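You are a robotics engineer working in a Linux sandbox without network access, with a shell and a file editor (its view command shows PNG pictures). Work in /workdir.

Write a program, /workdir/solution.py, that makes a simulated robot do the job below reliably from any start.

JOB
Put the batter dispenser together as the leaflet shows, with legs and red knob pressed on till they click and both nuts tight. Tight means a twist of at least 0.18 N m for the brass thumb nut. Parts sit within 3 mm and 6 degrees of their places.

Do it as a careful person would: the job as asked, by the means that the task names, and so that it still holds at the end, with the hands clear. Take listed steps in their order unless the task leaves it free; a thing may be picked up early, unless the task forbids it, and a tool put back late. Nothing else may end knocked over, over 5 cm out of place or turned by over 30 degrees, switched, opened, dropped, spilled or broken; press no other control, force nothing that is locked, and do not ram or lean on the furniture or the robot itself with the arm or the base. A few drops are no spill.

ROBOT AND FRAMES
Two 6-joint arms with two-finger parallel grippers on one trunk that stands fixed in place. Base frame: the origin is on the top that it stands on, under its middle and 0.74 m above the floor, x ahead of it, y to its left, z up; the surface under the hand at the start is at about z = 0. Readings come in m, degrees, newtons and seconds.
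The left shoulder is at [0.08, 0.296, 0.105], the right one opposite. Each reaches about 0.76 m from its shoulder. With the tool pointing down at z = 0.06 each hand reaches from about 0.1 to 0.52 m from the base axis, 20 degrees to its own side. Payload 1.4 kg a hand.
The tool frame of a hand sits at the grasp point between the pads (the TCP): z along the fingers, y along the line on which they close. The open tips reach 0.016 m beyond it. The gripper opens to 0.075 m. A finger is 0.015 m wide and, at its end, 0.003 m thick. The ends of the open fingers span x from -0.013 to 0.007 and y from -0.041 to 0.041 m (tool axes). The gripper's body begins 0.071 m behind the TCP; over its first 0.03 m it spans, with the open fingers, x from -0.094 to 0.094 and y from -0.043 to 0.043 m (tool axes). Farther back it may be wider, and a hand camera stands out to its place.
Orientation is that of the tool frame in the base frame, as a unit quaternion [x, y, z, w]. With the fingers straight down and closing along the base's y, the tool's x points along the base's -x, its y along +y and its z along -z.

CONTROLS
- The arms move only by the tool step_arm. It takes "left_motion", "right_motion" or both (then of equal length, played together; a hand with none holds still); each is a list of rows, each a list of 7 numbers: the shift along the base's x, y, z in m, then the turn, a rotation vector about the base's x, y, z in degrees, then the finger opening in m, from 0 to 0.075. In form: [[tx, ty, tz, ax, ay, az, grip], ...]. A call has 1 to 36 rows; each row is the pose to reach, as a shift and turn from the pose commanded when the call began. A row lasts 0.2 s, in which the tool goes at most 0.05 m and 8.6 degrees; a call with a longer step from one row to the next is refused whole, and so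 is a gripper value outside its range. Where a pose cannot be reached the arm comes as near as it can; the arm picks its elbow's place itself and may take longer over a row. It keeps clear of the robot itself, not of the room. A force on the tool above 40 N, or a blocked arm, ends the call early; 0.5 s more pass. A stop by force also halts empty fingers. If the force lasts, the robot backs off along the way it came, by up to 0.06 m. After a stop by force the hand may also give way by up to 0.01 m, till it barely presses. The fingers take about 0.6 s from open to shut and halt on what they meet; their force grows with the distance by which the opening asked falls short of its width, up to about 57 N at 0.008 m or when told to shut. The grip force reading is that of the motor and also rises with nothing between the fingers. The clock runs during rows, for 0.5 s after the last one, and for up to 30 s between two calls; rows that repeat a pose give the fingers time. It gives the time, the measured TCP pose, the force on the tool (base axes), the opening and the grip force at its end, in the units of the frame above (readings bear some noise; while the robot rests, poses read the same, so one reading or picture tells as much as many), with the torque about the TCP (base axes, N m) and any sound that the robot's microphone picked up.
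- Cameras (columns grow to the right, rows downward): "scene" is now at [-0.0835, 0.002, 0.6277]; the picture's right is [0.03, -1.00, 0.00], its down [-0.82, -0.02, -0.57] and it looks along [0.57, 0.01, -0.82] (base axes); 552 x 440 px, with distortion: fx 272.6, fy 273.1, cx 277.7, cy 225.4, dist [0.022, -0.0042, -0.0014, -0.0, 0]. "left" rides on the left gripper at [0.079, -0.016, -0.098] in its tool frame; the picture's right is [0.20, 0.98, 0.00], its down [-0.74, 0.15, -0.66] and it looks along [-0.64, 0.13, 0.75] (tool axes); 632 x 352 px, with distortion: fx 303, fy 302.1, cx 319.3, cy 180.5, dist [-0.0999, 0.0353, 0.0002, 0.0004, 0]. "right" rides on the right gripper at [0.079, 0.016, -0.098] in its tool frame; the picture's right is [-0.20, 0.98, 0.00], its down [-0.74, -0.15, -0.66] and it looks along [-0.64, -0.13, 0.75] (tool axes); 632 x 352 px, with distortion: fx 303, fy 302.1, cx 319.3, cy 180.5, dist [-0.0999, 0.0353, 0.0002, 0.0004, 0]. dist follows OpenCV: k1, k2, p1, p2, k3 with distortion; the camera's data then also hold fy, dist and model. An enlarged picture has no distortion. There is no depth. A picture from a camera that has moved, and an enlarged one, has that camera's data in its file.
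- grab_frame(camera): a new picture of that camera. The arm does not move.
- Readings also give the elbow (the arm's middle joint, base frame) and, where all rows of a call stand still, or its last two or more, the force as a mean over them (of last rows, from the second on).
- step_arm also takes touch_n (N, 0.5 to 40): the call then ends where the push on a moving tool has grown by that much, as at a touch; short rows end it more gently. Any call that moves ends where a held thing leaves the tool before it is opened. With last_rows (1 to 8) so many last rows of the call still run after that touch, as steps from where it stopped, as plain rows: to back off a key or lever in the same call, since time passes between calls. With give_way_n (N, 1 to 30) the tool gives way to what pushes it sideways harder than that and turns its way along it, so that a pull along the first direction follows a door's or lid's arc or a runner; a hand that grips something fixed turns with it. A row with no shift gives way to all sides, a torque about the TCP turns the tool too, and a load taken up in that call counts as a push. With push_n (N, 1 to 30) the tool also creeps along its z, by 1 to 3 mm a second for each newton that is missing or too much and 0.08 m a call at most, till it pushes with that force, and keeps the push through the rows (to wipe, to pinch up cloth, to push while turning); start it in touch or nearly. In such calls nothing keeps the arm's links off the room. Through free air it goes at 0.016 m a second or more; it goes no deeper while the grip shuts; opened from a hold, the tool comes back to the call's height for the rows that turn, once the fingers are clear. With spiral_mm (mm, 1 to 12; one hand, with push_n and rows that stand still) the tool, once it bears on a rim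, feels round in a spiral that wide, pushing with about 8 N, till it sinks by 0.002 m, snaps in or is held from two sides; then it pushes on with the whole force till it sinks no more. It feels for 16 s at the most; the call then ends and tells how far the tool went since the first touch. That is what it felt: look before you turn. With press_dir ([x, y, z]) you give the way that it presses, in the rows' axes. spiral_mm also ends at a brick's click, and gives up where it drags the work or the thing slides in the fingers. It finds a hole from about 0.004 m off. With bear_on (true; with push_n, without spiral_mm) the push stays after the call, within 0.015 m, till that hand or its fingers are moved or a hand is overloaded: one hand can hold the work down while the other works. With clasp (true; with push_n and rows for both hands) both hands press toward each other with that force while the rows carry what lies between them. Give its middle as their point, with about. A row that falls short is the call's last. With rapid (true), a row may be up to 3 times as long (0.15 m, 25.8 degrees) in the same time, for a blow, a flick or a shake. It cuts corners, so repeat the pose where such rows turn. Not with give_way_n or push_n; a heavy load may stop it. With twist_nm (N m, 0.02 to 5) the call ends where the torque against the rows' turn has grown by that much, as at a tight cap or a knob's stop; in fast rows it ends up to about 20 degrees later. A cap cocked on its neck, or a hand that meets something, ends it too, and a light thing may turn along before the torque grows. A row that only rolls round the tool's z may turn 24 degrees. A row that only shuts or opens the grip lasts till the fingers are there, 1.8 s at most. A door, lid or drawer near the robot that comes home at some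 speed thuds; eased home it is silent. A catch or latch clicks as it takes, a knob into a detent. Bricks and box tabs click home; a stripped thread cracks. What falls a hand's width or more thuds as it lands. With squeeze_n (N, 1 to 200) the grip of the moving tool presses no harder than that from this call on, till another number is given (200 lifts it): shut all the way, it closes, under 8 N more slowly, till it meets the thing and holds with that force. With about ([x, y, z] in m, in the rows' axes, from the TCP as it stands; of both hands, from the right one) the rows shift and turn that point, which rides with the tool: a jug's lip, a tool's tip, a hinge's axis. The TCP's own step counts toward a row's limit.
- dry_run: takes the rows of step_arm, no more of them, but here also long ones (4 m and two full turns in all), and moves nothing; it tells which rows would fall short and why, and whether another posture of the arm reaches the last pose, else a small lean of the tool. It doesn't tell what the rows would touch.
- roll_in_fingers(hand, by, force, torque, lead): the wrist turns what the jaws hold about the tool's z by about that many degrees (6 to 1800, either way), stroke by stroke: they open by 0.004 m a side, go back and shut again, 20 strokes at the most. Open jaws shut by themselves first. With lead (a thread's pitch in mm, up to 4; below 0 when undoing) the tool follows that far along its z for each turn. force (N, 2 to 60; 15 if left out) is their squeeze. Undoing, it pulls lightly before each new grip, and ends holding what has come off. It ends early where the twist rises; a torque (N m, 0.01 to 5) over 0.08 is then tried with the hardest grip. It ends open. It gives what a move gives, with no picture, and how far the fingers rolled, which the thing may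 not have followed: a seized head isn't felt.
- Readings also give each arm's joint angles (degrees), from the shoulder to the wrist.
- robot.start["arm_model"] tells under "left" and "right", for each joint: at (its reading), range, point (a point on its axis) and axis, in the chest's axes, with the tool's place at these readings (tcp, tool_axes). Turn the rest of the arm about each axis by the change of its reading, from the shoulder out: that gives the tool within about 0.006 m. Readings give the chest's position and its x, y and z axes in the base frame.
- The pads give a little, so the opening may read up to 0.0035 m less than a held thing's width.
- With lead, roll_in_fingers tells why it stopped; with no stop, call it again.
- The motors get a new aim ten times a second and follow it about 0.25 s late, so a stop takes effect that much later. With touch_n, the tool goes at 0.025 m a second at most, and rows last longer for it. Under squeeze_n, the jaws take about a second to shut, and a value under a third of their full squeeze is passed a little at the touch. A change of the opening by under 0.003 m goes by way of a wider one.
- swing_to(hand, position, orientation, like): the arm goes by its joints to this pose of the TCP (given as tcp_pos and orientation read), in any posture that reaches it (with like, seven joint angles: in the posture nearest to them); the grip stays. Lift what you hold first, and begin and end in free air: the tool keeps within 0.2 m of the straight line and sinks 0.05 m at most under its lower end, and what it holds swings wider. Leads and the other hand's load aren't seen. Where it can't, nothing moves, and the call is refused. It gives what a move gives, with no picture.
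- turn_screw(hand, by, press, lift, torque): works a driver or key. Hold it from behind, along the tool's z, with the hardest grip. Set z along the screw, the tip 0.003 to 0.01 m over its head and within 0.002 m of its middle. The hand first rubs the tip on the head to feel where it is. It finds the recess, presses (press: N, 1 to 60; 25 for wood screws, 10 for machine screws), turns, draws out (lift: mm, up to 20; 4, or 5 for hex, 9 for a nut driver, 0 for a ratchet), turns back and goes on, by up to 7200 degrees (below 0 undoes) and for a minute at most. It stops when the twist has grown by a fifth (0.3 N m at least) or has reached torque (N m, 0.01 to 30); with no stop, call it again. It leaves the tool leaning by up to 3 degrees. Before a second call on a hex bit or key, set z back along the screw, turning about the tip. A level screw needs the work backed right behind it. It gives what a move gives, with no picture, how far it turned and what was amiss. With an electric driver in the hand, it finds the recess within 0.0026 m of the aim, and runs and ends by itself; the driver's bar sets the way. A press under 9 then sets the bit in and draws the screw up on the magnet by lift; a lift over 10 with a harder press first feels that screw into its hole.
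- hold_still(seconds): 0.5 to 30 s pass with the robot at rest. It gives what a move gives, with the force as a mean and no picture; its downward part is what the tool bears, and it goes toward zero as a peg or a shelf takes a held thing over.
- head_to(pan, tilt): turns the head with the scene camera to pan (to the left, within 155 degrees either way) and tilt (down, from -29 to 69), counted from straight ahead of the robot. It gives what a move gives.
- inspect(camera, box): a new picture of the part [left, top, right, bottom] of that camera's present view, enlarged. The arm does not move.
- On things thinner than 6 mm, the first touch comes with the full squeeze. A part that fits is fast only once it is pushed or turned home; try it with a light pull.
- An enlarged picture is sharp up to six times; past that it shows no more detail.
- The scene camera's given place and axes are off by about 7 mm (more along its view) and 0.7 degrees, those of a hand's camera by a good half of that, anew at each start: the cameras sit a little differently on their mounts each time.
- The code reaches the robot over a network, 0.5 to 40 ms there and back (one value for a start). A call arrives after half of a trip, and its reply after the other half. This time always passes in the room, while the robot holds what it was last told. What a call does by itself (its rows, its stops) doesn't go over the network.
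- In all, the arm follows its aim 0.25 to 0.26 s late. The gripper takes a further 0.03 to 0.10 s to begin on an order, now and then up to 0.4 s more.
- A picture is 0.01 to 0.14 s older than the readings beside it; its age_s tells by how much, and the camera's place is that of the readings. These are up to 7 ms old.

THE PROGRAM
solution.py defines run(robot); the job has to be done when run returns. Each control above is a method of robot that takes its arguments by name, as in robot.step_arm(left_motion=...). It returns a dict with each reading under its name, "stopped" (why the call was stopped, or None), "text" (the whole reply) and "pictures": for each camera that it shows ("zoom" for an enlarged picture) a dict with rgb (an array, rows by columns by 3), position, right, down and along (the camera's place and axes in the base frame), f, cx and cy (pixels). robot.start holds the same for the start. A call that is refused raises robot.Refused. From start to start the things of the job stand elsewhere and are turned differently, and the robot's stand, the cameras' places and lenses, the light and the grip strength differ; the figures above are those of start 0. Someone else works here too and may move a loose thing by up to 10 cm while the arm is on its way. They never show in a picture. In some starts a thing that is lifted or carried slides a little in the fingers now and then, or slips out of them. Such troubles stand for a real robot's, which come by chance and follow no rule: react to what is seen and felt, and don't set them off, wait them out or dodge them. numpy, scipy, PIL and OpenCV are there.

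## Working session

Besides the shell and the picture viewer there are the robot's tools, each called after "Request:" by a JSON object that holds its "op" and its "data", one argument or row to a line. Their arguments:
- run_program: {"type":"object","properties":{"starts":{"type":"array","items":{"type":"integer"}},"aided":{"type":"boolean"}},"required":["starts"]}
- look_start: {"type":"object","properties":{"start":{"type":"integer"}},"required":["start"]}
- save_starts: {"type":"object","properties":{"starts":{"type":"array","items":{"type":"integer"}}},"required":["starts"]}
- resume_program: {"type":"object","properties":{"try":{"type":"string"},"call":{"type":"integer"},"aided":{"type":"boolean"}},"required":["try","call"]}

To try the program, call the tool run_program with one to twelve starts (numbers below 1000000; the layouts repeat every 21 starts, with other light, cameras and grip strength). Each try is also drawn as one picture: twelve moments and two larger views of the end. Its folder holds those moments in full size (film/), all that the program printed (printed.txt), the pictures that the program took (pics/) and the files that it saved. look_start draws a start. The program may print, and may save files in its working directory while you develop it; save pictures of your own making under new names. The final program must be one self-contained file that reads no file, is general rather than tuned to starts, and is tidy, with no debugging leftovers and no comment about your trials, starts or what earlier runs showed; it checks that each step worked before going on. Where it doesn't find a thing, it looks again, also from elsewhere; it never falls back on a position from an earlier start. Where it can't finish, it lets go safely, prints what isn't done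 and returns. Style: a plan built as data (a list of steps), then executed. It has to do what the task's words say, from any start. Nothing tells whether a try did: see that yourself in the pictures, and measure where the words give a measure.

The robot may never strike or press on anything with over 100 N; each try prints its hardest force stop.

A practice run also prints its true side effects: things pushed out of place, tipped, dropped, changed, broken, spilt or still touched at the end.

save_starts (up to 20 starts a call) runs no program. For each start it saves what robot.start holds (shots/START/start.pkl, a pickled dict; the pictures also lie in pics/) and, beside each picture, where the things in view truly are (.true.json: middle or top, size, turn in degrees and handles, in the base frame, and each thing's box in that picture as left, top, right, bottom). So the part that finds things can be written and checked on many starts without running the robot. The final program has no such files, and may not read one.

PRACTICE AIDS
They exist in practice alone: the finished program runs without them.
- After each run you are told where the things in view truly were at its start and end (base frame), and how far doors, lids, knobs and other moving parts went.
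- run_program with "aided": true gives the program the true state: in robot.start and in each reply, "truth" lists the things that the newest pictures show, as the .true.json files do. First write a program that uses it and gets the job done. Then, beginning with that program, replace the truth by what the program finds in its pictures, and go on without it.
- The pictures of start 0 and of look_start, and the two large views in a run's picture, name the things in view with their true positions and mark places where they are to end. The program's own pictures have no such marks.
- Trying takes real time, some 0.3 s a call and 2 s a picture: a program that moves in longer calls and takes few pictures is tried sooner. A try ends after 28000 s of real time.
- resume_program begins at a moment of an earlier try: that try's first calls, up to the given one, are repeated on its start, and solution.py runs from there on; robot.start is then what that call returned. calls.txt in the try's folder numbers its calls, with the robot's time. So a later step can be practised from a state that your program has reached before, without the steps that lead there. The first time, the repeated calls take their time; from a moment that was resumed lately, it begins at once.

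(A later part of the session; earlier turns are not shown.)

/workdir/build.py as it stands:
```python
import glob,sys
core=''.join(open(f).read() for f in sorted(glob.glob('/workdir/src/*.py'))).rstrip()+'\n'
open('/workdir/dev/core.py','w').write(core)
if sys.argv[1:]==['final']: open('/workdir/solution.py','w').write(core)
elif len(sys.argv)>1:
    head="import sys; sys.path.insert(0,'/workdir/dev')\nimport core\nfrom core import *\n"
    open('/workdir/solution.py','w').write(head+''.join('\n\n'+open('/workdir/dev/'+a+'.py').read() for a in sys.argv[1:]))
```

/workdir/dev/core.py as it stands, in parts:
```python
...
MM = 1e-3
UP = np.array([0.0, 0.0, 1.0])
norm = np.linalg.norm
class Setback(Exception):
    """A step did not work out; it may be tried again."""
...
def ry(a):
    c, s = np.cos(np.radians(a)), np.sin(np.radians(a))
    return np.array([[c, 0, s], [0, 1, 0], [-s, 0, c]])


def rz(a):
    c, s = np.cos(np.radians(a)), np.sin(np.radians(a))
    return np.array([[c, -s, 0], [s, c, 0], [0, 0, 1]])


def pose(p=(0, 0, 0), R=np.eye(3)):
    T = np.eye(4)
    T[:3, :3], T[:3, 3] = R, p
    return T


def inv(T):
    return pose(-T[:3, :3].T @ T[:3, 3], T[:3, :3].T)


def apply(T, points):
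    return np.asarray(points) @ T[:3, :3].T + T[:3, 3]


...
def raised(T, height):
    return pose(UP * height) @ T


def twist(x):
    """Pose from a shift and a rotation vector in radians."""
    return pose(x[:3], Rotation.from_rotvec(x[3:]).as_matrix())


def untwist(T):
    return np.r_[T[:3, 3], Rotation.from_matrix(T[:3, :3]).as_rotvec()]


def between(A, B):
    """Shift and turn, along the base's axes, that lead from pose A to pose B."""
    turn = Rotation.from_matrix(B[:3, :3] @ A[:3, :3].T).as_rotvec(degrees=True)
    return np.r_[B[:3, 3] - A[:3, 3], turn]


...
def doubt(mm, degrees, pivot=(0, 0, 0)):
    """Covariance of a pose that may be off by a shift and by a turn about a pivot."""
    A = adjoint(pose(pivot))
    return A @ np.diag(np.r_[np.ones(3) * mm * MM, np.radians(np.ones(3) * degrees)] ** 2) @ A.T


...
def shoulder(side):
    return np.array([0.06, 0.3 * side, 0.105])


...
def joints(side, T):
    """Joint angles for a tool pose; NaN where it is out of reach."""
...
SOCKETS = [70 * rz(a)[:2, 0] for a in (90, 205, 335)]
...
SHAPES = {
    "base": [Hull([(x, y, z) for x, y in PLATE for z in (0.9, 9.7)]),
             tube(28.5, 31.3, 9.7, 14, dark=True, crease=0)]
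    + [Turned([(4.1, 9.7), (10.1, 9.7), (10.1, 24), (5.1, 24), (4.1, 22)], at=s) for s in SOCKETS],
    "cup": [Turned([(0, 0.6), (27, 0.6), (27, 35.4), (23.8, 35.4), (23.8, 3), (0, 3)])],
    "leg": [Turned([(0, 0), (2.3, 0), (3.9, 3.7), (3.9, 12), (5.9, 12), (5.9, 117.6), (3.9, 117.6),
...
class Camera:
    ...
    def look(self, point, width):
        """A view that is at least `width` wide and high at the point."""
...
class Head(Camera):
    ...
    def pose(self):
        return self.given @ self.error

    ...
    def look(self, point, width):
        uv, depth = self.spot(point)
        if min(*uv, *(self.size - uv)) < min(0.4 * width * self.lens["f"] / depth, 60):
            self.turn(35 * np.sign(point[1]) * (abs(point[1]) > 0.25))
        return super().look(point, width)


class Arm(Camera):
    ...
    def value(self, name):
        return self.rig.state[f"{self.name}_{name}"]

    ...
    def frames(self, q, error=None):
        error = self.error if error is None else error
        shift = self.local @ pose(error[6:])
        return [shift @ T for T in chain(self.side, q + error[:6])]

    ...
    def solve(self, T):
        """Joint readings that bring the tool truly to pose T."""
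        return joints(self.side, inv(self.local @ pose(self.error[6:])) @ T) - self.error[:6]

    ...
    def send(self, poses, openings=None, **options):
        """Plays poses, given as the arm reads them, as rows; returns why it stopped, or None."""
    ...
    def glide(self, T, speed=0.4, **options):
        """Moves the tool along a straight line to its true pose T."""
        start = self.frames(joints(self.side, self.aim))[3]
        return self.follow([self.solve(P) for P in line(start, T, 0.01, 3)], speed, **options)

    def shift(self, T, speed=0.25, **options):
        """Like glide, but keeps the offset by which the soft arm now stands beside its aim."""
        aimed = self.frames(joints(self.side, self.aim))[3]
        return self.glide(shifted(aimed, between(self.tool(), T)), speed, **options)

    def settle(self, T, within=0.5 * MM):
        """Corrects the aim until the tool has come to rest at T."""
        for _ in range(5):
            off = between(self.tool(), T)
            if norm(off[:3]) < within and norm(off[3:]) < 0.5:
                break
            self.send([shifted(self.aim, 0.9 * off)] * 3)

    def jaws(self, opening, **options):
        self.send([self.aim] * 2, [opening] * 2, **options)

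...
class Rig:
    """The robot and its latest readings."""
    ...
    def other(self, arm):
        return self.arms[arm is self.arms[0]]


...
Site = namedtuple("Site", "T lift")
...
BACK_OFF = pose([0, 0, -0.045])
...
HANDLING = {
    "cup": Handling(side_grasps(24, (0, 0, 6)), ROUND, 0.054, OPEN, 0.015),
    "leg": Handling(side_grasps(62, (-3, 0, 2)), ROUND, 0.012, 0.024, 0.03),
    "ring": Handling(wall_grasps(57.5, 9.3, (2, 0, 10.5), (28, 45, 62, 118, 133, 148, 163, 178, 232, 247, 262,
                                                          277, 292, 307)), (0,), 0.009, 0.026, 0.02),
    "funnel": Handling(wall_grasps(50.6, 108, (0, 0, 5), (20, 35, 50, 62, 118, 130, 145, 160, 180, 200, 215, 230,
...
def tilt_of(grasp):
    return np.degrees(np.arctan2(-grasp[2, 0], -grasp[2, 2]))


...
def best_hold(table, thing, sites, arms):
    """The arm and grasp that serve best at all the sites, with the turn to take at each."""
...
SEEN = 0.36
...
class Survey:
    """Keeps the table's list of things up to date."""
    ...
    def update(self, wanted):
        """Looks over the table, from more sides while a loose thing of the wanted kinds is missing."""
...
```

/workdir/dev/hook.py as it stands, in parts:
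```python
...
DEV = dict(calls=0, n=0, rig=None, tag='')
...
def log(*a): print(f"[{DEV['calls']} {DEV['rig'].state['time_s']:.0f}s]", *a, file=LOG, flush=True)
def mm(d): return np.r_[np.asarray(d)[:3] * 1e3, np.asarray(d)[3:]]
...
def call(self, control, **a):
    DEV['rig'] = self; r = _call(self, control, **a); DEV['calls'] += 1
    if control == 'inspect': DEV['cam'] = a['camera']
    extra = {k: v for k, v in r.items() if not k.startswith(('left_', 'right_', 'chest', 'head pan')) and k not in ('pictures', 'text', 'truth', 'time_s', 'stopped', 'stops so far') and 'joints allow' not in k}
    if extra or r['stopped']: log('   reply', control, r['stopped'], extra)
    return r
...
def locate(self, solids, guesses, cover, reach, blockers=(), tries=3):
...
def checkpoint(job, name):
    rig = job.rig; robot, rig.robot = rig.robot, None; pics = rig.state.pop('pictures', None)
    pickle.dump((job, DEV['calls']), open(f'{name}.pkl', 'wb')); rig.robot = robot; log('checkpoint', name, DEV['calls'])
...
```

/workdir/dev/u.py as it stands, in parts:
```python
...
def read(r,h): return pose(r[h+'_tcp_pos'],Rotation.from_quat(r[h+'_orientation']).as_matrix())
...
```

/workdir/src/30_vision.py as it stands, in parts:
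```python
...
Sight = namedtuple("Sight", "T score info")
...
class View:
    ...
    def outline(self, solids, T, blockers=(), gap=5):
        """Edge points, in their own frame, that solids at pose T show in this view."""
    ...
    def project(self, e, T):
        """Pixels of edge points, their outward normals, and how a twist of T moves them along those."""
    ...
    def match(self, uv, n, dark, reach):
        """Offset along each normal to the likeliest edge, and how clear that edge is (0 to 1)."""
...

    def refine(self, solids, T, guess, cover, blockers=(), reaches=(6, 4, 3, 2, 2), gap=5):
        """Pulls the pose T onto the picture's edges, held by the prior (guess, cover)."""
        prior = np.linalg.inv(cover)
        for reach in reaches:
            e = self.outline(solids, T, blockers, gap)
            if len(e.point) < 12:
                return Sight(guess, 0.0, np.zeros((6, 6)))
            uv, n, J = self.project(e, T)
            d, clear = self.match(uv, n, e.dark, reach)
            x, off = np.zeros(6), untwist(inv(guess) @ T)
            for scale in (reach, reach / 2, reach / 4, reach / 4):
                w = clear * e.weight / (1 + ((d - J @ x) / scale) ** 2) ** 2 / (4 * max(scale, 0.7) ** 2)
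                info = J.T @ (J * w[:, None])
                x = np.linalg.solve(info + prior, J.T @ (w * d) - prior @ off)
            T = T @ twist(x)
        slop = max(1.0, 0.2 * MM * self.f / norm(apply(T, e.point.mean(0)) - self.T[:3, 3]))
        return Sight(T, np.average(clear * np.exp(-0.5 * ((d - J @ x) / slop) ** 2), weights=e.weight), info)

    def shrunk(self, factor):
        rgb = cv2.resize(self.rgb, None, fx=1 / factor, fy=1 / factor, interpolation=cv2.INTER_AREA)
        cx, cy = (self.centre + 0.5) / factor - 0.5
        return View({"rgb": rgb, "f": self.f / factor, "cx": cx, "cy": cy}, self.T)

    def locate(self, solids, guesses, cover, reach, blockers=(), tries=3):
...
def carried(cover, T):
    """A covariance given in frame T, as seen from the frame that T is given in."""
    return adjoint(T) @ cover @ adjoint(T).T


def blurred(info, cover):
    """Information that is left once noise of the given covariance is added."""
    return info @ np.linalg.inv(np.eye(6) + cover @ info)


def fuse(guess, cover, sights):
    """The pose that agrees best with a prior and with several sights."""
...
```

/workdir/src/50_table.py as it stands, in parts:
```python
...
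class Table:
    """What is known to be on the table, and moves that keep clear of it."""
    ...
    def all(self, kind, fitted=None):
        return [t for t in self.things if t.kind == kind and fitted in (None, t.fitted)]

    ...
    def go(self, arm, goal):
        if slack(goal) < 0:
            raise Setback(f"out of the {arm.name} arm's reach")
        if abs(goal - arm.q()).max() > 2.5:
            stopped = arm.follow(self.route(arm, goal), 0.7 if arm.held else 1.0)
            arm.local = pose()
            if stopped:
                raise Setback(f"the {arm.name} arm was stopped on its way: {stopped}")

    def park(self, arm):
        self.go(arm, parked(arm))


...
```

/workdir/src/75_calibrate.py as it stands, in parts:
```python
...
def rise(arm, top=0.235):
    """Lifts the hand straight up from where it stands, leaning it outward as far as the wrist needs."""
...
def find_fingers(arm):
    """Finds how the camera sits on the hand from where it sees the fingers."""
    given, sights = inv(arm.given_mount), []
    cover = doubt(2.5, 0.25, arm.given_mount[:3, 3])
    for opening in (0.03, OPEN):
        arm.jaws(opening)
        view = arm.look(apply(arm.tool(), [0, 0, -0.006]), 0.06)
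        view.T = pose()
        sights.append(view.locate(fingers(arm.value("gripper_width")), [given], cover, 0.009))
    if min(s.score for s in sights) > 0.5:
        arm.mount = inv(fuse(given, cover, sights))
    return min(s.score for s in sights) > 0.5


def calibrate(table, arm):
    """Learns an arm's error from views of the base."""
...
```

View /workdir/start0/pics/000_scene.png

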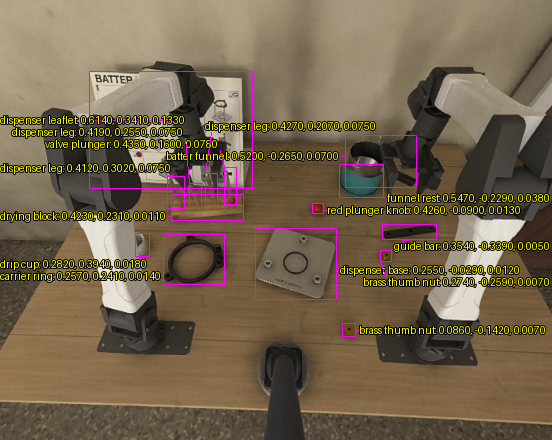

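```bash
cd /workdir && python3 - <<'E'
import re
p='src/30_vision.py'; s=open(p).read()
old=s[s.index('    def refine('):s.index('    def shrunk(')]
new='''    def refine(self, solids, T, guess, cover, blockers=(), reaches=(6, 4, 3, 2, 2), gap=5):
        """Pulls the pose T onto the picture's edges, held by the prior (guess, cover).
        All edges may lie a little too far out or in; that bias is fitted along with the pose."""
        prior = np.linalg.inv(cover)
        for reach in reaches:
            e = self.outline(solids, T, blockers, gap)
            if len(e.point) < 12:
                return Sight(guess, 0.0, np.zeros((6, 6)))
            uv, n, J = self.project(e, T)
            d, clear = self.match(uv, n, e.dark, reach)
            slop = max(1.0, 0.2 * MM * self.f / norm(apply(T, e.point.mean(0)) - self.T[:3, 3]))
            left, off = d, untwist(inv(guess) @ T)
            for scale in (reach, reach / 2, reach / 4, reach / 4):
                w = clear * e.weight / (1 + (left / scale) ** 2) ** 2 / (4 * max(scale, 0.7) ** 2)
                share = w / (w.sum() + (0.4 * slop) ** -2)
                weighted = (J - share @ J) * w[:, None]
                info = weighted.T @ J
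                x = np.linalg.solve(info + prior, weighted.T @ d - prior @ off)
                left = d - J @ x - share @ (d - J @ x)
            T = T @ twist(x)
        return Sight(T, np.average(clear * np.exp(-0.5 * ((d - J @ x) / slop) ** 2), weights=e.weight), info)

'''
s=s.replace(old,new); open(p,'w').write(s)
p='src/75_calibrate.py'; s=open(p).read()
s=s.replace('''    if min(s.score for s in sights) > 0.5:
        arm.mount = inv(fuse(given, cover, sights))
    return min(s.score for s in sights) > 0.5''','''    found = min(s.score for s in sights) > 0.4
    if found:
        arm.mount = inv(fuse(given, cover, sights))
    return found''')
open(p,'w').write(s)
p='src/50_table.py'; s=open(p).read()
s=s.replace("            arm.local = pose()\n","            arm.local, arm.aim = pose(), arm.read\n")
open(p,'w').write(s)
E
cat > src/78_measure.py <<'E'
# ---------------------------------------------------------------- measuring at close range

def posterior(cover, sight):
    return np.linalg.inv(np.linalg.inv(cover) + sight.info)


def anchored(table, camera, anchors, point, width):
    """A view whose pose is corrected by where it shows the anchors, and the doubt left in that pose."""
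    view = camera.look(point, width)
    cover = doubt(2, 0.25, view.T[:3, 3]) if camera is table.rig.head else doubt(3, 0.7, view.T[:3, 3])
    solids = [s for t in anchors for s in t.solids()]
    sight = view.locate(solids, [pose()], cover, 0.012, table.blockers(camera, anchors))
    if sight.score < SEEN:
        return view, cover
    view.T = inv(sight.T) @ view.T
    if camera is not table.rig.head:
        camera.local = inv(sight.T) @ camera.local
    return view, posterior(cover, sight) + doubt(0.2, 0.1, point)


def find_held(table, arm, view):
    """Finds how the held part sits in the fingers; returns the doubt that is left."""
    part, tool, blockers = arm.held, arm.tool(), table.blockers(arm, [arm.held])
    cover = carried(doubt((3, 1, 3), (2, 5, 2)), inv(arm.grip))
    sight = view.locate(SHAPES[part.kind], [tool @ arm.grip], cover, 0.006, blockers)
    if sight.score < 0.5:
        slid = [tool @ pose([0, 0, z], ry(turn)) @ arm.grip for z in (0, 0.006) for turn in (0, -8, 8, -16, 16)]
        again = view.locate(SHAPES[part.kind], slid, cover, 0.012, blockers, 6)
        sight = again if again.score > sight.score + 0.05 else sight
    if sight.score < SEEN:
        return cover
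    arm.grip = inv(tool) @ sight.T
    return posterior(cover, sight) + carried(doubt(0.2, 0.2), inv(arm.grip))


def measure(table, arm, anchors, point, width):
    """Finds where the held part is against the anchors, with the hand's camera and the scene camera."""
    head, part = table.rig.head, arm.held
    view, stray = anchored(table, arm, anchors, point, width)
    play = find_held(table, arm, view)
    T = arm.tool() @ arm.grip
    view, blur = anchored(table, head, anchors, point, width)
    stray, blur = carried(stray, inv(T)), carried(blur, inv(T))
    sight = view.locate(SHAPES[part.kind], [T], 4 * (stray + play + blur), 0.004, table.blockers(head, [part]))
    if sight.score > SEEN:
        pull = blurred(sight.info, stray + play + blur) @ untwist(inv(T) @ sight.T)
        arm.local = T @ twist(stray @ pull) @ inv(T) @ arm.local
        arm.grip = arm.grip @ twist(play @ pull)
    part.T = arm.tool() @ arm.grip


def check_place(table, arm, thing, anchors, point, width, cover):
    """Finds a thing that the hand has let go of against the anchors; tells whether it was seen."""
    sights = []
    for camera in (arm, table.rig.head):
        view, blur = anchored(table, camera, anchors, point, width)
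        sight = view.locate(SHAPES[thing.kind], [thing.T], cover, 0.012, table.blockers(camera, [thing]))
        if sight.score > SEEN:
            sights.append(sight._replace(info=blurred(sight.info, carried(blur, inv(thing.T)))))
    thing.T = fuse(thing.T, cover, sights)
    return bool(sights)


E
cat > src/80_skills.py <<'E'
# ---------------------------------------------------------------- taking and leaving parts

ROUND_PARTS = ("cup", "leg", "plunger", "nut", "knob")
VIEW_WIDTH = {"cup": 0.09, "leg": 0.12, "ring": 0.16, "funnel": 0.2, "plunger": 0.12, "bar": 0.13, "nut": 0.05,
              "knob": 0.05}


def middle(thing):
    return np.mean([s.centre for s in thing.solids()], axis=0)


def spot_loose(table, arm, thing, point):
    """Finds a loose thing with the hand's camera."""
    view = arm.look(point, VIEW_WIDTH[thing.kind])
    rod = thing.kind in ("leg", "plunger")
    cover = doubt((6, 6, 2), (2 if rod else 0.7, 2 if rod else 0.7, 0.1 if thing.kind in ROUND_PARTS else 3))
    sight = view.locate(SHAPES[thing.kind], [thing.T], cover, 0.015, table.blockers(arm, [thing]), 5)
    if sight.score > SEEN:
        thing.T = sight.T
    return sight.score > SEEN


def holds(arm, kind):
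    return abs(arm.value("gripper_width") - HANDLING[kind].width) < 0.004 and arm.value("gripper_width") > 0.0012


def pick(table, thing, hold):
    arm, handling = hold.arm, HANDLING[thing.kind]
    grasp = pose(R=rz(hold.turns[0])) @ hold.grasp
    arm.opening = handling.opening
    table.go(arm, arm.solve(thing.T @ grasp @ BACK_OFF))
    for back in (0.5, 0):
        if not spot_loose(table, arm, thing, (middle(thing) + (thing.T @ grasp)[:3, 3]) / 2):
            raise Setback(f"the {thing.kind} is not where it was")
        at = thing.T @ grasp
        if back:
            arm.shift(at @ BACK_OFF)
        arm.shift(at @ pose(back * BACK_OFF[:3, 3]))
    arm.settle(at, 0.8 * MM)
    before = arm.tool()
    arm.jaws(0.0)
    if not holds(arm, thing.kind):
        arm.jaws(handling.opening)
        arm.shift(at @ BACK_OFF)
        raise Setback(f"missed the {thing.kind}")
    grip = inv(before) @ thing.T
    arm.held, arm.grip = thing, pose([0, (inv(grasp) - grip)[1, 3] * 0, 0]) @ grip
    arm.shift(raised(arm.tool(), handling.lift))


def release(table, arm):
    thing = arm.held
    thing.T = arm.tool() @ arm.grip
    arm.jaws(HANDLING[thing.kind].opening)
    arm.held = None
    arm.shift(arm.tool() @ BACK_OFF)


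E
cat > dev/e2.py <<'E'
class Job:
    pass
def truth(rig, kind):
    from u import KIND
    return [(t['centre'], t['yaw']) for t in rig.state.get('truth') or [] if KIND.get(t['name']) == kind]
def st(arm, goal=None):
    d = mm(between(goal, arm.tool() @ arm.grip)) if goal is not None else ''
    return f"{d} F {np.array(arm.value('wrist_force'))} M {np.array(arm.value('ft_torque'))} aim-read {mm(between(arm.read, arm.aim))[:3]} w {arm.value('gripper_width')}"
def prepare(robot):
    job = Job(); job.rig = rig = Rig(robot); DEV['rig'] = rig; job.table = table = Table(rig); job.survey = Survey(table)
    for a in rig.arms: rise(a)
    job.survey.update(['base', 'cup'])
    log(sorted(t.kind for t in table.things))
    for a in rig.arms:
        calibrate(table, a)
        log(a.name, 'error', a.error[:6], a.error[6:] * 1e3, 'mount', mm(between(a.given_mount, a.mount)))
        for q, seen, T, _ in a.records: log('   resid', mm(between(T, a.frames(q)[3] @ a.mount @ seen)))
        table.park(a)
    checkpoint(job, 'ready'); return job
def bring(job, kind, goal, drop, entry, anchors, width, look):
    table = job.table
    options = [(best_hold(table, t, [Site(t.T, HANDLING[kind].lift), Site(goal, drop)], job.rig.arms), t) for t in table.all(kind, False)]
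    hold, thing = max(options, key=lambda o: o[0].merit); arm = hold.arm
    log('HOLD', kind, hold.merit, arm.name, tilt_of(hold.grasp), hold.turns)
    table.park(job.rig.other(arm))
    pick(table, thing, hold); log('picked', st(arm), 'grip', mm(between(inv(pose(R=rz(hold.turns[0])) @ hold.grasp), arm.grip)))
    goal = goal @ pose(R=rz(hold.turns[1] - hold.turns[0]))
    table.go(arm, arm.solve(raised(goal, drop) @ inv(arm.grip)))
    point = apply(goal, np.array(look) * MM)
    for h in (drop, entry + .004, entry + .004):
        g0 = arm.grip
        measure(table, arm, anchors, point, width); log('measured', st(arm, goal), 'dgrip', mm(between(g0, arm.grip)), 'local', mm(between(inv(arm.local) @ arm.tool(), arm.tool())))
        if h == drop: arm.shift(raised(goal, h) @ inv(arm.grip)); h = entry + .004
        arm.shift(raised(goal, h) @ inv(arm.grip)); arm.settle(raised(goal, h) @ inv(arm.grip)); log('settled', st(arm, goal))
    return arm, thing, goal
def probe(arm, goal, n, step=.002, fmax=25):
    for i in range(n):
        arm.glide(raised(arm.frames(joints(arm.side, arm.aim))[3], -step), .25)
        log('down', st(arm, goal), [k for k in ('sound', 'sounds') if k in arm.rig.state])
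        if arm.value('wrist_force')[2] > fmax: break
def run(robot):
    DEV['keep'] = 1
    job = prepare(robot); table = job.table; base = table.all('base')[0]
    arm, thing, goal = bring(job, 'cup', raised(base.T, .0094), .025, .005, [base], .17, (0, 0, 15))
    probe(arm, goal, 9, fmax=8)
    release(table, arm); thing.fitted = True
    check_place(table, arm, thing, [base], goal[:3, 3], .17, doubt(3, (3, 3, .1))); log('placed', mm(between(goal, thing.T)))
    checkpoint(job, 'cup')
    for s in sorted(SOCKETS, key=lambda s: -norm(apply(base.T, np.r_[s, 0] * MM) - shoulder(1))):
        arm, thing, goal = bring(job, 'leg', base.T @ pose(np.r_[s, 12] * MM), .025, .012, [base], .15, (0, 0, 25))
        probe(arm, goal, 22, fmax=32)
        arm.shift(arm.tool()); arm.send([arm.read] * 2); log('relaxed', st(arm, goal))
        release(table, arm); thing.fitted = True
        check_place(table, arm, thing, [base], goal[:3, 3] + .04 * UP, .17, doubt(3, (3, 3, .1))); log('placed', mm(between(goal, thing.T)))
    checkpoint(job, 'legs')
E
sed -i "s/and 'joints allow' not in k}/and 'joints allow' not in k and 'it has an f' not in k}/" dev/hook.py
python3 build.py hook e2 && python3 -c "import ast;ast.parse(open('solution.py').read())"
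```

```text
(no output)
```

Request:
{"op": "run_program", "data": {
  "starts": [16,5],
  "aided": true
}}

```text
start 16: the program crashed; ended at 68 s after 56 calls; force stops 0; side effects: none; picture: runs/015_start16/film.png
truly, at the start (base frame, m): dispenser base middle [0.272, 0.068, 0.012], turned 4.0 degrees; drip cup middle [0.344, 0.543, 0.018], turned -35.0 degrees; carrier ring middle [0.246, 0.305, 0.014], turned -60.0 degrees; batter funnel middle [0.421, -0.244, 0.07], turned -90.0 degrees; valve plunger middle [0.433, 0.221, 0.078], turned -88.0 degrees; guide bar middle [0.361, -0.078, 0.005], turned 167.0 degrees; dispenser leg middle [0.428, 0.365, 0.075], turned -88.0 degrees; dispenser leg middle [0.43, 0.317, 0.075], turned -88.0 degrees; dispenser leg middle [0.431, 0.269, 0.075], turned -88.0 degrees; brass thumb nut middle [0.26, -0.158, 0.007], turned -146.0 degrees; brass thumb nut middle [0.281, -0.413, 0.007], turned 140.0 degrees; red plunger knob middle [0.501, -0.012, 0.013], turned 92.0 degrees; drying block middle [0.431, 0.293, 0.011], turned -88.0 degrees; funnel rest middle [0.421, -0.199, 0.038], turned -80.0 degrees; dispenser leaflet middle [0.579, 0.35, 0.133], turned -90.0 degrees
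truly, at the end (base frame, m): dispenser base middle [0.272, 0.068, 0.012], turned 4.0 degrees; drip cup middle [0.344, 0.543, 0.018], turned -35.0 degrees; carrier ring middle [0.246, 0.305, 0.014], turned -60.0 degrees; batter funnel middle [0.421, -0.244, 0.07], turned -90.0 degrees; valve plunger middle [0.433, 0.221, 0.078], turned -88.0 degrees; guide bar middle [0.361, -0.078, 0.005], turned 167.0 degrees; dispenser leg middle [0.428, 0.365, 0.075], turned -88.0 degrees; dispenser leg middle [0.43, 0.317, 0.075], turned -88.0 degrees; dispenser leg middle [0.431, 0.269, 0.075], turned -88.0 degrees; brass thumb nut middle [0.26, -0.158, 0.007], turned -146.0 degrees; brass thumb nut middle [0.281, -0.413, 0.007], turned 140.0 degrees; red plunger knob middle [0.501, -0.012, 0.013], turned 92.0 degrees
Traceback (most recent call last):
  File "solution.py", line 92, in run
    job = prepare(robot); table = job.table; base = table.all('base')[0]
  File "solution.py", line 68, in prepare
    checkpoint(job, 'ready'); return job
    ~~~~~~~~~~^^^^^^^^^^^^^^
  File "solution.py", line 44, in checkpoint
    pickle.dump((job, DEV['calls']), open(f'{name}.pkl', 'wb')); rig.robot = robot; log('checkpoint', name, DEV['calls'])
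    ~~~~~~~~~~~^^^^^^^^^^^^^^^^^^^^^^^^^^^^^^^^^^^^^^^^^^^^^^^^
_pickle.PicklingError: Can't pickle <class '<run_path>.Job'>: import of module '<run_path>' failed

start 5: the program crashed; ended at 65 s after 55 calls; force stops 0; side effects: none; picture: runs/015_start5/film.png
truly, at the start (base frame, m): dispenser base middle [0.176, 0.089, 0.012], turned 176.0 degrees; drip cup middle [0.301, 0.467, 0.018], turned -141.0 degrees; carrier ring middle [0.228, 0.306, 0.014], turned -48.0 degrees; batter funnel middle [0.545, -0.136, 0.07], turned -98.0 degrees; valve plunger middle [0.442, 0.287, 0.078], turned -96.0 degrees; guide bar middle [0.407, 0.125, 0.005], turned 68.0 degrees; dispenser leg middle [0.457, 0.43, 0.075], turned -96.0 degrees; dispenser leg middle [0.452, 0.382, 0.075], turned -96.0 degrees; dispenser leg middle [0.447, 0.335, 0.075], turned -96.0 degrees; brass thumb nut middle [0.43, -0.233, 0.007], turned -79.0 degrees; brass thumb nut middle [0.266, -0.085, 0.007], turned -109.0 degrees; red plunger knob middle [0.127, -0.147, 0.013], turned -137.0 degrees; funnel rest middle [0.552, -0.092, 0.038], turned -88.0 degrees; drying block middle [0.45, 0.359, 0.011], turned -96.0 degrees; dispenser leaflet middle [0.625, 0.415, 0.133], turned -90.0 degrees
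truly, at the end (base frame, m): dispenser base middle [0.176, 0.089, 0.012], turned 176.0 degrees; drip cup middle [0.301, 0.467, 0.018], turned -141.0 degrees; carrier ring middle [0.228, 0.306, 0.014], turned -48.0 degrees; batter funnel middle [0.545, -0.136, 0.07], turned -98.0 degrees; valve plunger middle [0.442, 0.287, 0.078], turned -96.0 degrees; guide bar middle [0.407, 0.125, 0.005], turned 68.0 degrees; dispenser leg middle [0.457, 0.43, 0.075], turned -96.0 degrees; dispenser leg middle [0.452, 0.382, 0.075], turned -96.0 degrees; dispenser leg middle [0.447, 0.335, 0.075], turned -96.0 degrees; brass thumb nut middle [0.43, -0.233, 0.007], turned -79.0 degrees; brass thumb nut middle [0.266, -0.085, 0.007], turned -109.0 degrees; red plunger knob middle [0.127, -0.147, 0.013], turned -137.0 degrees
Traceback (most recent call last):
  File "solution.py", line 92, in run
    job = prepare(robot); table = job.table; base = table.all('base')[0]
  File "solution.py", line 68, in prepare
    checkpoint(job, 'ready'); return job
    ~~~~~~~~~~^^^^^^^^^^^^^^
  File "solution.py", line 44, in checkpoint
    pickle.dump((job, DEV['calls']), open(f'{name}.pkl', 'wb')); rig.robot = robot; log('checkpoint', name, DEV['calls'])
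    ~~~~~~~~~~~^^^^^^^^^^^^^^^^^^^^^^^^^^^^^^^^^^^^^^^^^^^^^^^^
_pickle.PicklingError: Can't pickle <class '<run_path>.Job'>: import of module '<run_path>' failed
```

```bash
cd /workdir && sed -i 's/^class Job:$/from types import SimpleNamespace as Job/; /^    pass$/d' dev/e2.py && python3 build.py hook e2 && grep -v see runs/015_start16/log.txt; grep -v see runs/015_start5/log.txt
```

```text
[18 12s] ['bar', 'base', 'block', 'cup', 'funnel', 'knob', 'leaflet', 'leg', 'leg', 'leg', 'nut', 'nut', 'plunger', 'rest', 'ring']
[36 38s] left error [ 1.07 -0.26  0.27 -5.55  1.36  2.02] [-14.06 -13.66   0.91] mount [ 0.98  1.88  1.96  0.36 -0.05 -0.15]
[36 38s]    resid [-0.22  0.18  0.13 -0.3   0.27 -0.27]
[36 38s]    resid [-0.13 -0.61 -0.43  0.03  0.17  0.24]
[36 38s]    resid [-0.27 -0.39  0.33  0.02  0.28  0.01]
[36 38s]    resid [ 0.6   0.04  0.84 -0.12  0.5  -0.07]
[36 38s]    resid [ 0.74  0.37  0.42 -0.01  0.23 -0.11]
[36 38s]    resid [ 0.6   0.   -0.47 -0.07 -0.09 -0.13]
[36 38s]    resid [-1.68  0.77 -0.3  -0.32 -0.    0.11]
[55 63s] right error [-1.43  0.73  0.6   0.91  0.81  2.67] [ 7.08 -5.76  1.84] mount [-0.36 -2.52 -1.93  0.2  -0.07 -0.2 ]
[55 63s]    resid [0.09 0.15 0.65 0.06 0.59 0.42]
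[55 63s]    resid [ 0.47 -1.5  -1.51  0.46 -0.19 -0.3 ]
[55 63s]    resid [-0.82 -0.45 -0.97  0.04 -0.08 -0.23]
[55 63s]    resid [-0.41  0.88 -0.48  0.02  0.3   0.3 ]
[55 63s]    resid [ 1.27  1.15  0.65 -0.11 -0.04 -0.43]
[55 63s]    resid [-1.07 -0.19  0.92 -0.21  0.56  0.14]
[55 63s]    resid [ 0.54 -0.11  1.21 -0.04  0.42 -0.05]
[17 12s] ['bar', 'base', 'block', 'cup', 'funnel', 'knob', 'leaflet', 'leg', 'leg', 'leg', 'nut', 'nut', 'plunger', 'rest', 'ring']
[35 37s] left error [ 2.25 -0.28  1.17 -1.16  1.74  0.46] [-22.29   2.72   1.45] mount [ 0.11  0.14 -3.6  -0.07  0.1   0.09]
[35 37s]    resid [ 0.32 -0.52  0.27 -0.14  0.21 -0.26]
[35 37s]    resid [-0.84 -0.77  0.69  0.02 -0.24 -0.06]
[35 37s]    resid [ 0.37 -0.16  0.19  0.08 -0.02  0.17]
[35 37s]    resid [-0.06  0.68  0.77  0.14  0.65 -0.09]
[35 37s]    resid [ 0.44 -0.13  0.29 -0.34  0.42 -0.17]
[35 37s]    resid [-0.08  0.65  0.05 -0.04  0.19  0.05]
[35 37s]    resid [-0.69  0.58 -1.26 -0.22 -0.04  0.09]
[54 61s] right error [-0.51  1.13 -0.04 -1.35  2.63  0.69] [-26.78   7.59   2.33] mount [ 2.23 -0.94 -0.32 -0.45  0.19 -0.31]
[54 61s]    resid [-0.24 -0.11  0.59 -0.17  0.47  0.25]
[54 61s]    resid [ 0.49 -2.54 -0.95  0.43  0.06 -0.05]
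[54 61s]    resid [-0.88 -0.65 -0.19  0.11 -0.06 -0.1 ]
[54 61s]    resid [-0.53  0.24  0.04 -0.01  0.37  0.54]
[54 61s]    resid [ 0.67  0.69  0.25 -0.09  0.14 -0.21]
[54 61s]    resid [ 0.81 -0.06  0.28 -0.14  0.21 -0.08]
[54 61s]    resid [-0.19  0.71  0.82 -0.03  0.   -0.19]
```

Request:
{"op": "run_program", "data": {
  "starts": [16],
  "aided": true
}}

```text
start 16: the program crashed; ended at 215 s after 168 calls; force stops 0; side effects: doser leg2 is still touched; picture: runs/016_start16/film.png
truly, at the start (base frame, m): dispenser base middle [0.272, 0.068, 0.012], turned 4.0 degrees; drip cup middle [0.344, 0.543, 0.018], turned -35.0 degrees; carrier ring middle [0.246, 0.305, 0.014], turned -60.0 degrees; batter funnel middle [0.421, -0.244, 0.07], turned -90.0 degrees; valve plunger middle [0.433, 0.221, 0.078], turned -88.0 degrees; guide bar middle [0.361, -0.078, 0.005], turned 167.0 degrees; dispenser leg middle [0.428, 0.365, 0.075], turned -88.0 degrees; dispenser leg middle [0.43, 0.317, 0.075], turned -88.0 degrees; dispenser leg middle [0.431, 0.269, 0.075], turned -88.0 degrees; brass thumb nut middle [0.26, -0.158, 0.007], turned -146.0 degrees; brass thumb nut middle [0.281, -0.413, 0.007], turned 140.0 degrees; red plunger knob middle [0.501, -0.012, 0.013], turned 92.0 degrees; drying block middle [0.431, 0.293, 0.011], turned -88.0 degrees; funnel rest middle [0.421, -0.199, 0.038], turned -80.0 degrees; dispenser leaflet middle [0.579, 0.35, 0.133], turned -90.0 degrees
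truly, at the end (base frame, m): dispenser base middle [0.272, 0.068, 0.012], turned 4.0 degrees; drip cup middle [0.274, 0.057, 0.028], turned -121.0 degrees; carrier ring middle [0.246, 0.305, 0.014], turned -60.0 degrees; batter funnel middle [0.421, -0.244, 0.07], turned -90.0 degrees; valve plunger middle [0.434, 0.215, 0.078], turned -85.0 degrees; guide bar middle [0.361, -0.078, 0.005], turned 167.0 degrees; dispenser leg middle [0.339, 0.033, 0.077], turned -56.0 degrees; dispenser leg middle [0.424, 0.311, 0.101], turned -85.0 degrees; dispenser leg middle [0.43, 0.264, 0.075], turned -85.0 degrees; brass thumb nut middle [0.26, -0.158, 0.007], turned -146.0 degrees; brass thumb nut middle [0.281, -0.413, 0.007], turned 140.0 degrees; red plunger knob middle [0.501, -0.012, 0.013], turned 92.0 degrees; drying block middle [0.428, 0.287, 0.011], turned -85.0 degrees; dispenser leaflet middle [0.579, 0.35, 0.133], turned -90.0 degrees
Traceback (most recent call last):
  File "solution.py", line 98, in run
    arm, thing, goal = bring(job, 'leg', base.T @ pose(np.r_[s, 12] * MM), .025, .012, [base], .15, (0, 0, 25))
                       ~~~~~^^^^^^^^^^^^^^^^^^^^^^^^^^^^^^^^^^^^^^^^^^^^^^^^^^^^^^^^^^^^^^^^^^^^^^^^^^^^^^^^^^^
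  File "solution.py", line 76, in bring
    table.go(arm, arm.solve(raised(goal, drop) @ inv(arm.grip)))
    ~~~~~~~~^^^^^^^^^^^^^^^^^^^^^^^^^^^^^^^^^^^^^^^^^^^^^^^^^^^^
  File "/workdir/dev/core.py", line 911, in go
    stopped = arm.follow(self.route(arm, goal), 0.7 if arm.held else 1.0)
                         ~~~~~~~~~~^^^^^^^^^^^
  File "/workdir/dev/core.py", line 905, in route
    raise Setback(f"no clear way for the {arm.name} arm")
core.Setback: no clear way for the left arm
```

```bash
cd /workdir && sed -n '/checkpoint ready/,$p' runs/016_start16/log.txt | sed 's/  */ /g' | cut -c1-200
```

```text
[56 68s] checkpoint ready 56
[56 68s] HOLD cup 1.2226313749764854 left 11.999999999999998 [40, 310]
[58 72s] see 031 left cup 0.85 365 [-7.19 4.07 0.38 0.35 0.39 -0. ] 0.1s
[61 75s] see 032 left cup 0.77 363 [ 0.06 -0.12 0.02 -0.08 0.02 0. ] 0.2s
[69 86s] picked F [-0.2 0.4 -1. ] M [0.04 0.01 0.04] aim-read [1.9 0.58 6.63] w 0.052 grip [ 0.74 0.37 1.53 -0.24 0.35 0.09]
[71 97s] see 033 left 5solids 0.74 284 [-0.5 0.23 0.84 -0.22 0.2 -0.27] 0.1s
[71 97s] see 034 left cup 0.70 190 [-0.11 -0.44 -0.23 -0.1 -0.04 -0.03] 0.1s
[72 97s] see 035 scene 5solids 0.75 448 [ 0.09 -0.14 0.67 -0.06 -0.01 0. ] 0.2s
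[72 97s] see 036 scene cup 0.70 134 [-0.78 0.35 -0.41 0.1 -0.44 -0.03] 0.1s
[72 97s] measured [ 0.22 0.3 22.91 0.32 -0.18 0.7 ] F [ 3.5 -4. 0.8] M [0.03 0.06 0.01] aim-read [-0.05 -0.03 0.18] w 0.052 dgrip [ 0.14 -0.48 0.05 -0.15 -0.07 0.07] local [ 0.06 -0.27 -1.05 0.15 -0.3
[79 106s] settled [ 1.82 -0.13 9.67 -0.32 -0.02 0.12] F [-0.8 0.1 -0.1] M [-0.01 -0.01 0.01] aim-read [ 2.04 -1.29 1.3 ] w 0.052
[80 106s] see 037 left 5solids 0.74 305 [ 0.39 0.5 -0.2 -0.14 -0.03 0.16] 0.1s
[80 106s] see 038 left cup 0.67 185 [ 0.3 -0.09 0.07 -0.09 -0.04 0.01] 0.2s
[81 106s] see 039 scene 5solids 0.75 450 [ 0.08 -0.15 0.69 -0.06 0. 0.02] 0.2s
[81 106s] see 040 scene cup 0.65 128 [-0.63 0.39 -0.3 0.12 -0.45 -0.01] 0.1s
[81 106s] measured [ 1.22 -0.69 9.99 -0.12 -0.22 -0.03] F [-0.8 0.1 -0.1] M [-0.01 -0.01 0.01] aim-read [ 1.99 -1.05 1.28] w 0.052 dgrip [ 0.08 0.07 -0.3 -0.17 -0.07 0.04] local [-0.47 -0.76 -1. 0.24 
[84 110s] settled [-0.29 0.22 8.73 0.07 0.03 -0.05] F [-0.6 0.6 -1.2] M [ 0.05 -0.04 0.03] aim-read [ 2.46 -1.95 2.17] w 0.052
[85 110s] see 041 left 5solids 0.75 322 [-0.43 -0.45 0.08 0.04 0.01 -0. ] 0.1s
[85 110s] see 042 left cup 0.67 185 [ 0.4 -0.21 -0.21 -0.17 0.13 0.01] 0.1s
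[86 110s] see 043 scene 5solids 0.74 450 [ 0.12 -0.14 0.62 -0.07 -0. 0.02] 0.2s
[86 110s] see 044 scene cup 0.64 129 [-0.51 0.19 -0.3 0.14 -0.44 0.01] 0.1s
[86 110s] measured [ 0.37 0.34 8.76 -0.1 -0.12 -0.07] F [-0.6 0.6 -1.2] M [ 0.05 -0.04 0.03] aim-read [ 2.22 -1.75 1.9 ] w 0.052 dgrip [-0.13 -0.01 0.13 0.05 -0.03 -0.01] local [-0.23 -0.26 -1.2 0.19 
[87 112s] settled [-0.19 0.01 8.89 -0.08 -0.15 -0.17] F [ 1.1 0. -0.5] M [ 0.04 0.01 -0.02] aim-read [ 2.47 -1.82 2.07] w 0.052
[88 113s] down [ 0.34 0.14 8.79 -0.08 -0.15 -0.17] F [ 0.2 0.4 -0.3] M [0.06 0.01 0. ] aim-read [ 1.95 -1.93 0.17] w 0.052 []
[89 114s] down [ 1.06 -0.75 7.51 -0.27 -0.33 -0.17] F [ 0.3 0.1 -0.3] M [0.06 0.03 0.02] aim-read [ 1.33 -1.13 -0.43] w 0.052 []
[90 115s] down [ 0.76 -0.14 6.1 -0.28 -0.31 -0.03] F [ 0.8 -0.3 0.7] M [0.04 0.02 0.02] aim-read [ 1.62 -1.74 -1.04] w 0.052 []
[91 116s] down [ 0.83 -0.58 3.95 -0.31 -0.43 -0.17] F [-2. 1.7 -2.5] M [-0.01 -0.05 0.01] aim-read [ 1.6 -1.34 -0.84] w 0.052 []
[92 118s] down [ 0.95 -0.47 1.95 -0.32 -0.41 -0.02] F [ 0. -0.9 -0.3] M [0.06 0. 0.02] aim-read [ 1.48 -1.44 -0.84] w 0.052 []
[93 119s] down [ 0.71 -0.34 0.81 -0.27 -0.33 -0.17] F [-0.9 -0.4 2.2] M [-0.01 -0.09 -0.01] aim-read [ 1.66 -1.55 -1.74] w 0.052 []
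[94 120s] down [ 0.81 -0.23 0.71 -0.28 -0.31 -0.03] F [ 0.7 -1.1 3.3] M [ 0.02 -0.04 0.05] aim-read [ 1.54 -1.65 -3.65] w 0.052 []
[95 121s] down [ 0.71 -0.45 0.71 -0.27 -0.33 -0.17] F [ 1.3 -0.8 5. ] M [ 0.07 -0.07 0. ] aim-read [ 1.63 -1.46 -5.65] w 0.052 []
[96 122s] down [ 0.71 -0.34 0.61 -0.28 -0.31 -0.03] F [ 1.6 -1.4 5.8] M [ 0.07 -0.09 -0.03] aim-read [ 1.61 -1.56 -7.55] w 0.052 []
[99 125s] see 045 left 5solids 0.68 404 [-0.56 0.04 -0.35 -0.11 -0.19 -0.07] 0.1s
[99 125s] see 046 left cup 0.80 203 [ 0.84 -0.54 0.39 0.14 0.19 -0. ] 0.2s
[100 125s] see 047 scene 5solids 0.50 450 [ 2.51 0.02 1.33 -0.03 -0.17 0.05] 0.2s
[100 125s] see 048 scene cup 0.60 125 [-1.88 -0.26 -1.23 0.1 0.05 0. ] 0.1s
[100 125s] placed [ 0.56 -0.62 0.22 -0.12 -0.93 -0.02]
[100 125s] checkpoint cup 100
[100 125s] HOLD leg 1.02498730541683 left 45.00000000000001 [60, 0]
[102 134s] see 049 left leg 0.66 133 [-0.98 0.62 -1.2 0.49 0.24 -0. ] 0.3s
[105 137s] see 050 left leg 0.54 95 [-3.9 -7.58 -0.07 -0.59 0.18 0. ] 0.2s
[112 147s] picked F [-0.7 0.7 -1.5] M [-0.02 -0.04 -0.03] aim-read [-1.21 -1.96 4.02] w 0.0106 grip [-0.43 0.32 -0.45 -0.19 -0.1 0.17]
[114 153s] see 051 left 5solids 0.85 169 [-1. 1.42 0.73 0.11 0.23 0.1 ] 0.1s
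[114 153s] see 052 left leg 0.39 72 [-0.66 0.24 0.27 0.3 0.71 0.04] 0.1s
[114 153s] see 053 left leg 0.33 66 [ 2.92 0.72 0.89 1.25 -7.84 0.2 ] 0.3s
[115 153s] see 054 scene 5solids 0.80 316 [ 0.35 0.04 -0.45 -0.03 0.03 -0.01] 0.2s
[115 153s] see 055 scene leg 0.00 11 [0. 0. 0. 0. 0. 0.] 0.0s
[115 153s] measured [ 3.34 1. 27.05 0. 0.01 -0.38] F [-1. 4.1 -1.8] M [-0.05 -0.03 -0.12] aim-read [ 0.06 -0.64 -0.59] w 0.0106 dgrip [ 0.62 0.53 -1. -0.27 0.69 0.22] local [ 0.57 -1.25 -0.66 -0.11 -0
[121 160s] settled [ 0.64 0.02 15.79 0.22 -0.27 -0.22] F [ 1.5 -1.4 -1. ] M [-0.01 0.02 0.02] aim-read [ 1.6 -1.23 3.89] w 0.0106
[122 160s] see 056 left 5solids 0.72 197 [ 0.29 -0.58 -0.07 -0.05 0.21 0.05] 0.1s
[122 160s] see 057 left leg 0.40 73 [-0.53 -0.06 0.16 -0.12 0.54 -0. ] 0.1s
[122 160s] see 058 left leg 0.41 71 [ 7.7 1.09 -4.22 1.68 -14.52 0.29] 0.3s
[123 160s] see 059 scene 5solids 0.80 312 [ 0.39 0.04 -0.5 -0.03 0.03 -0.01] 0.1s
[123 160s] see 060 scene leg 0.35 13 [-0.03 -0.17 0.1 -0.03 0.16 0.02] 0.1s
[123 160s] measured [-0.5 0.65 16.51 0.14 -0.01 -0.24] F [ 1.5 -1.4 -1. ] M [-0.01 0.02 0.02] aim-read [ 1.5 -1.44 3.36] w 0.0106 dgrip [ 0.54 -0.08 -0.78 0.05 0.54 -0.06] local [ 0.03 -0.75 -0.67 -0.
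[125 164s] settled [ 0.05 -0.07 16.41 -0.08 -0.04 -0. ] F [-0.7 1.2 -0.5] M [-0.03 0. -0.04] aim-read [ 1.39 -1.92 2.93] w 0.0106
[126 164s] see 061 left 5solids 0.73 201 [ 0.66 0.32 0.07 -0.02 0.11 0.08] 0.1s
[126 164s] see 062 left leg 0.44 72 [ 0.08 -0.07 0.11 -0.11 0.07 -0.01] 0.1s
[126 164s] see 063 left leg 0.42 71 [ 6.23 0.72 -3.7 1.08 -7.53 0.14] 0.3s
[127 164s] see 064 scene 5solids 0.81 312 [ 0.41 0.05 -0.53 -0.04 0.03 -0. ] 0.2s
[127 164s] see 065 scene leg 0.46 14 [-0.89 -0.2 0.05 -0.11 0.58 -0.01] 0.1s
[127 164s] measured [-1.03 -0.2 17. -0.23 0.35 -0.12] F [-0.7 1.2 -0.5] M [-0.03 0. -0.04] aim-read [ 0.98 -2.35 2.42] w 0.0106 dgrip [ 0.46 -0.25 -0.68 0.13 0.55 -0.12] local [-0.84 -1.09 -0.75 -0.04
[129 167s] settled [-0.38 -0.27 15.75 -0.1 0.05 0.12] F [-0.5 0.8 -0.2] M [ 0.01 0.02 -0.01] aim-read [ 1.73 -1.52 1.55] w 0.0106
[130 168s] down [ 0.05 -0.25 15.07 -0.1 0.05 0.11] F [ 0.5 -1.6 -0.2] M [ 0.01 0.07 -0.02] aim-read [ 1.31 -1.52 0.25] w 0.0106 []
[131 169s] down [ 0.15 -0.5 13.99 -0.05 -0.06 0.01] F [ 0. -0.7 0.1] M [ 0. 0. -0.01] aim-read [ 1.29 -1.21 -0.66] w 0.0106 []
[132 170s] down [ 0.38 -0.49 12.2 -0.04 -0.06 0.01] F [ 0.6 -0.9 0.5] M [0.02 0.02 0. ] aim-read [ 1.07 -1.21 -0.86] w 0.0106 []
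[133 171s] down [ 0.93 -0.61 11.43 -0.08 -0.21 0.13] F [ 0.8 -0.3 0.7] M [ 0.05 0.06 -0.01] aim-read [ 0.65 -1.1 -2.06] w 0.0106 []
[134 172s] down [ 1.48 -0.62 9.69 -0.02 -0.46 0.04] F [-0.5 2. -0.2] M [-0.02 0. -0.03] aim-read [ 0.33 -1. -2.26] w 0.0106 []
[135 174s] down [ 2.23 -0.02 9.03 -0.06 -0.47 0.14] F [-0.3 0.2 1.1] M [ 0.03 0.04 -0.02] aim-read [-0.39 -1.6 -3.56] w 0.0106 []
[136 175s] down [ 1.83 -0.25 4.66 0.03 -0.45 0.19] F [0.3 0.8 1.6] M [0.06 0. 0.02] aim-read [-0.01 -1.29 -1.27] w 0.0106 []
[137 176s] down [ 2.05 0.01 3.47 -0.01 -0.45 0.29] F [ 0.2 -0.8 0.2] M [ 0.06 -0.02 0.03] aim-read [-0.22 -1.59 -2.07] w 0.0106 []
[138 177s] down [ 2.59 -0.07 2.19 -0.01 -0.46 0.29] F [ 1.2 -1.5 2.3] M [0.03 0.11 0. ] aim-read [-0.74 -1.49 -2.77] w 0.0106 []
[139 178s] down [ 2.6 -0.12 1.9 0.04 -0.46 0.19] F [ 0. -1. 3.5] M [0. 0.14 0.01] aim-read [-0.76 -1.38 -4.47] w 0.0106 []
[140 179s] reply step_arm None {'heard': 'snap'}
[140 179s] down [ 2.5 -0.02 1.1 0.04 -0.46 0.19] F [ 0.6 -1.8 3.1] M [ 0.08 0.23 -0.02] aim-read [-0.68 -1.48 -5.68] w 0.0106 []
[141 180s] down [ 2.08 -0.61 0.78 0.08 -0.45 0.09] F [0.9 0.5 3.4] M [-0.11 0.15 -0.05] aim-read [-0.3 -0.87 -7.38] w 0.0106 []
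[142 182s] down [ 2.84 0.01 0.89 -0.05 -0.72 0.15] F [-0.8 -1.1 5.6] M [0.09 0.26 0. ] aim-read [-0.82 -1.57 -9.38] w 0.0106 []
[143 183s] down [ 3.25 0.04 0.82 -0.05 -0.83 0.15] F [ 0.7 -0.6 5.7] M [0.12 0.37 0. ] aim-read [ -1.14 -1.57 -11.28] w 0.0106 []
[144 184s] down [ 3.69 -0.02 0.92 -0.14 -1.09 0.12] F [-1.2 0.3 6.4] M [ 0.11 0.3 -0.02] aim-read [ -1.36 -1.56 -13.29] w 0.0106 []
[145 185s] down [ 4.19 0.33 0.79 0.08 -1.32 0.23] F [-1.8 0.2 9. ] M [ 0.04 0.26 -0.02] aim-read [ -1.68 -1.66 -15.19] w 0.0106 []
[146 186s] down [ 4.51 0.46 0.74 0.09 -1.57 0.24] F [-2. 0.1 9.1] M [0.04 0.32 0. ] aim-read [ -1.8 -1.75 -17.09] w 0.0106 []
[147 187s] down [ 4.92 0.51 0.71 0.1 -1.93 0.26] F [-2.3 0.2 9.4] M [ 0.03 0.28 -0.01] aim-read [ -1.92 -1.75 -19. ] w 0.0106 []
[148 188s] down [ 5.02 0.47 0.54 0.16 -2.03 0.16] F [-3.8 0.3 10.5] M [-0.02 0.29 -0.02] aim-read [ -1.94 -1.65 -20.8 ] w 0.0106 []
[149 189s] down [ 5.32 0.72 0.32 0.38 -2.4 0.28] F [-4.3 0.8 11.8] M [-0.06 0.26 -0.05] aim-read [ -1.96 -1.64 -22.6 ] w 0.0106 []
[150 190s] down [ 5.32 0.72 0.32 0.38 -2.4 0.28] F [-4.8 0.7 12.3] M [0. 0.25 0. ] aim-read [ -1.98 -1.64 -24.61] w 0.0106 []
[151 192s] down [ 5.53 0.55 0.17 0.39 -2.65 0.29] F [-5.5 0.9 14.2] M [-0.07 0.19 0.01] aim-read [ -2. -1.43 -26.41] w 0.0106 []
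[153 194s] relaxed [ 5.5 0.33 1.46 0.25 -2.88 0.62] F [-1.2 4.6 -2.1] M [ 0.04 -0.15 -0.03] aim-read [ 0.2 0.1 -1.3] w 0.0106
[156 197s] see 066 left 5solids 0.70 210 [-0.48 -0.92 -0.35 0.01 0.12 0.1 ] 0.1s
[156 197s] see 067 left leg 0.43 94 [ 0.54 -3.28 -0.21 -0.13 -0. -0.01] 0.2s
[157 197s] see 068 scene 5solids 0.74 192 [ 0.49 0.03 -0.4 -0. -0.01 -0.03] 0.1s
[157 197s] see 069 scene leg 0.00 0 [0. 0. 0. 0. 0. 0.] 0.0s
[157 197s] placed [ 6.04 -3.02 1.43 0.15 -2.89 0.62]
[157 197s] HOLD leg 1.0249873054668188 left 45.00000000000001 [60, 340]
[159 204s] see 070 left leg 0.41 102 [ 1.24 -8.11 -0.47 1.74 -0.3 0. ] 0.2s
[162 207s] see 071 left leg 0.59 135 [-2.69 1.94 -0.02 -1.3 0.54 0.01] 0.2s
[168 215s] picked F [ 0.8 0.2 -1.3] M [-0.03 -0.04 -0.02] aim-read [-1.33 -1.9 3.78] w 0.0106 grip [ 0.19 -0.14 -0.73 -0.06 0.1 -0.03]
```

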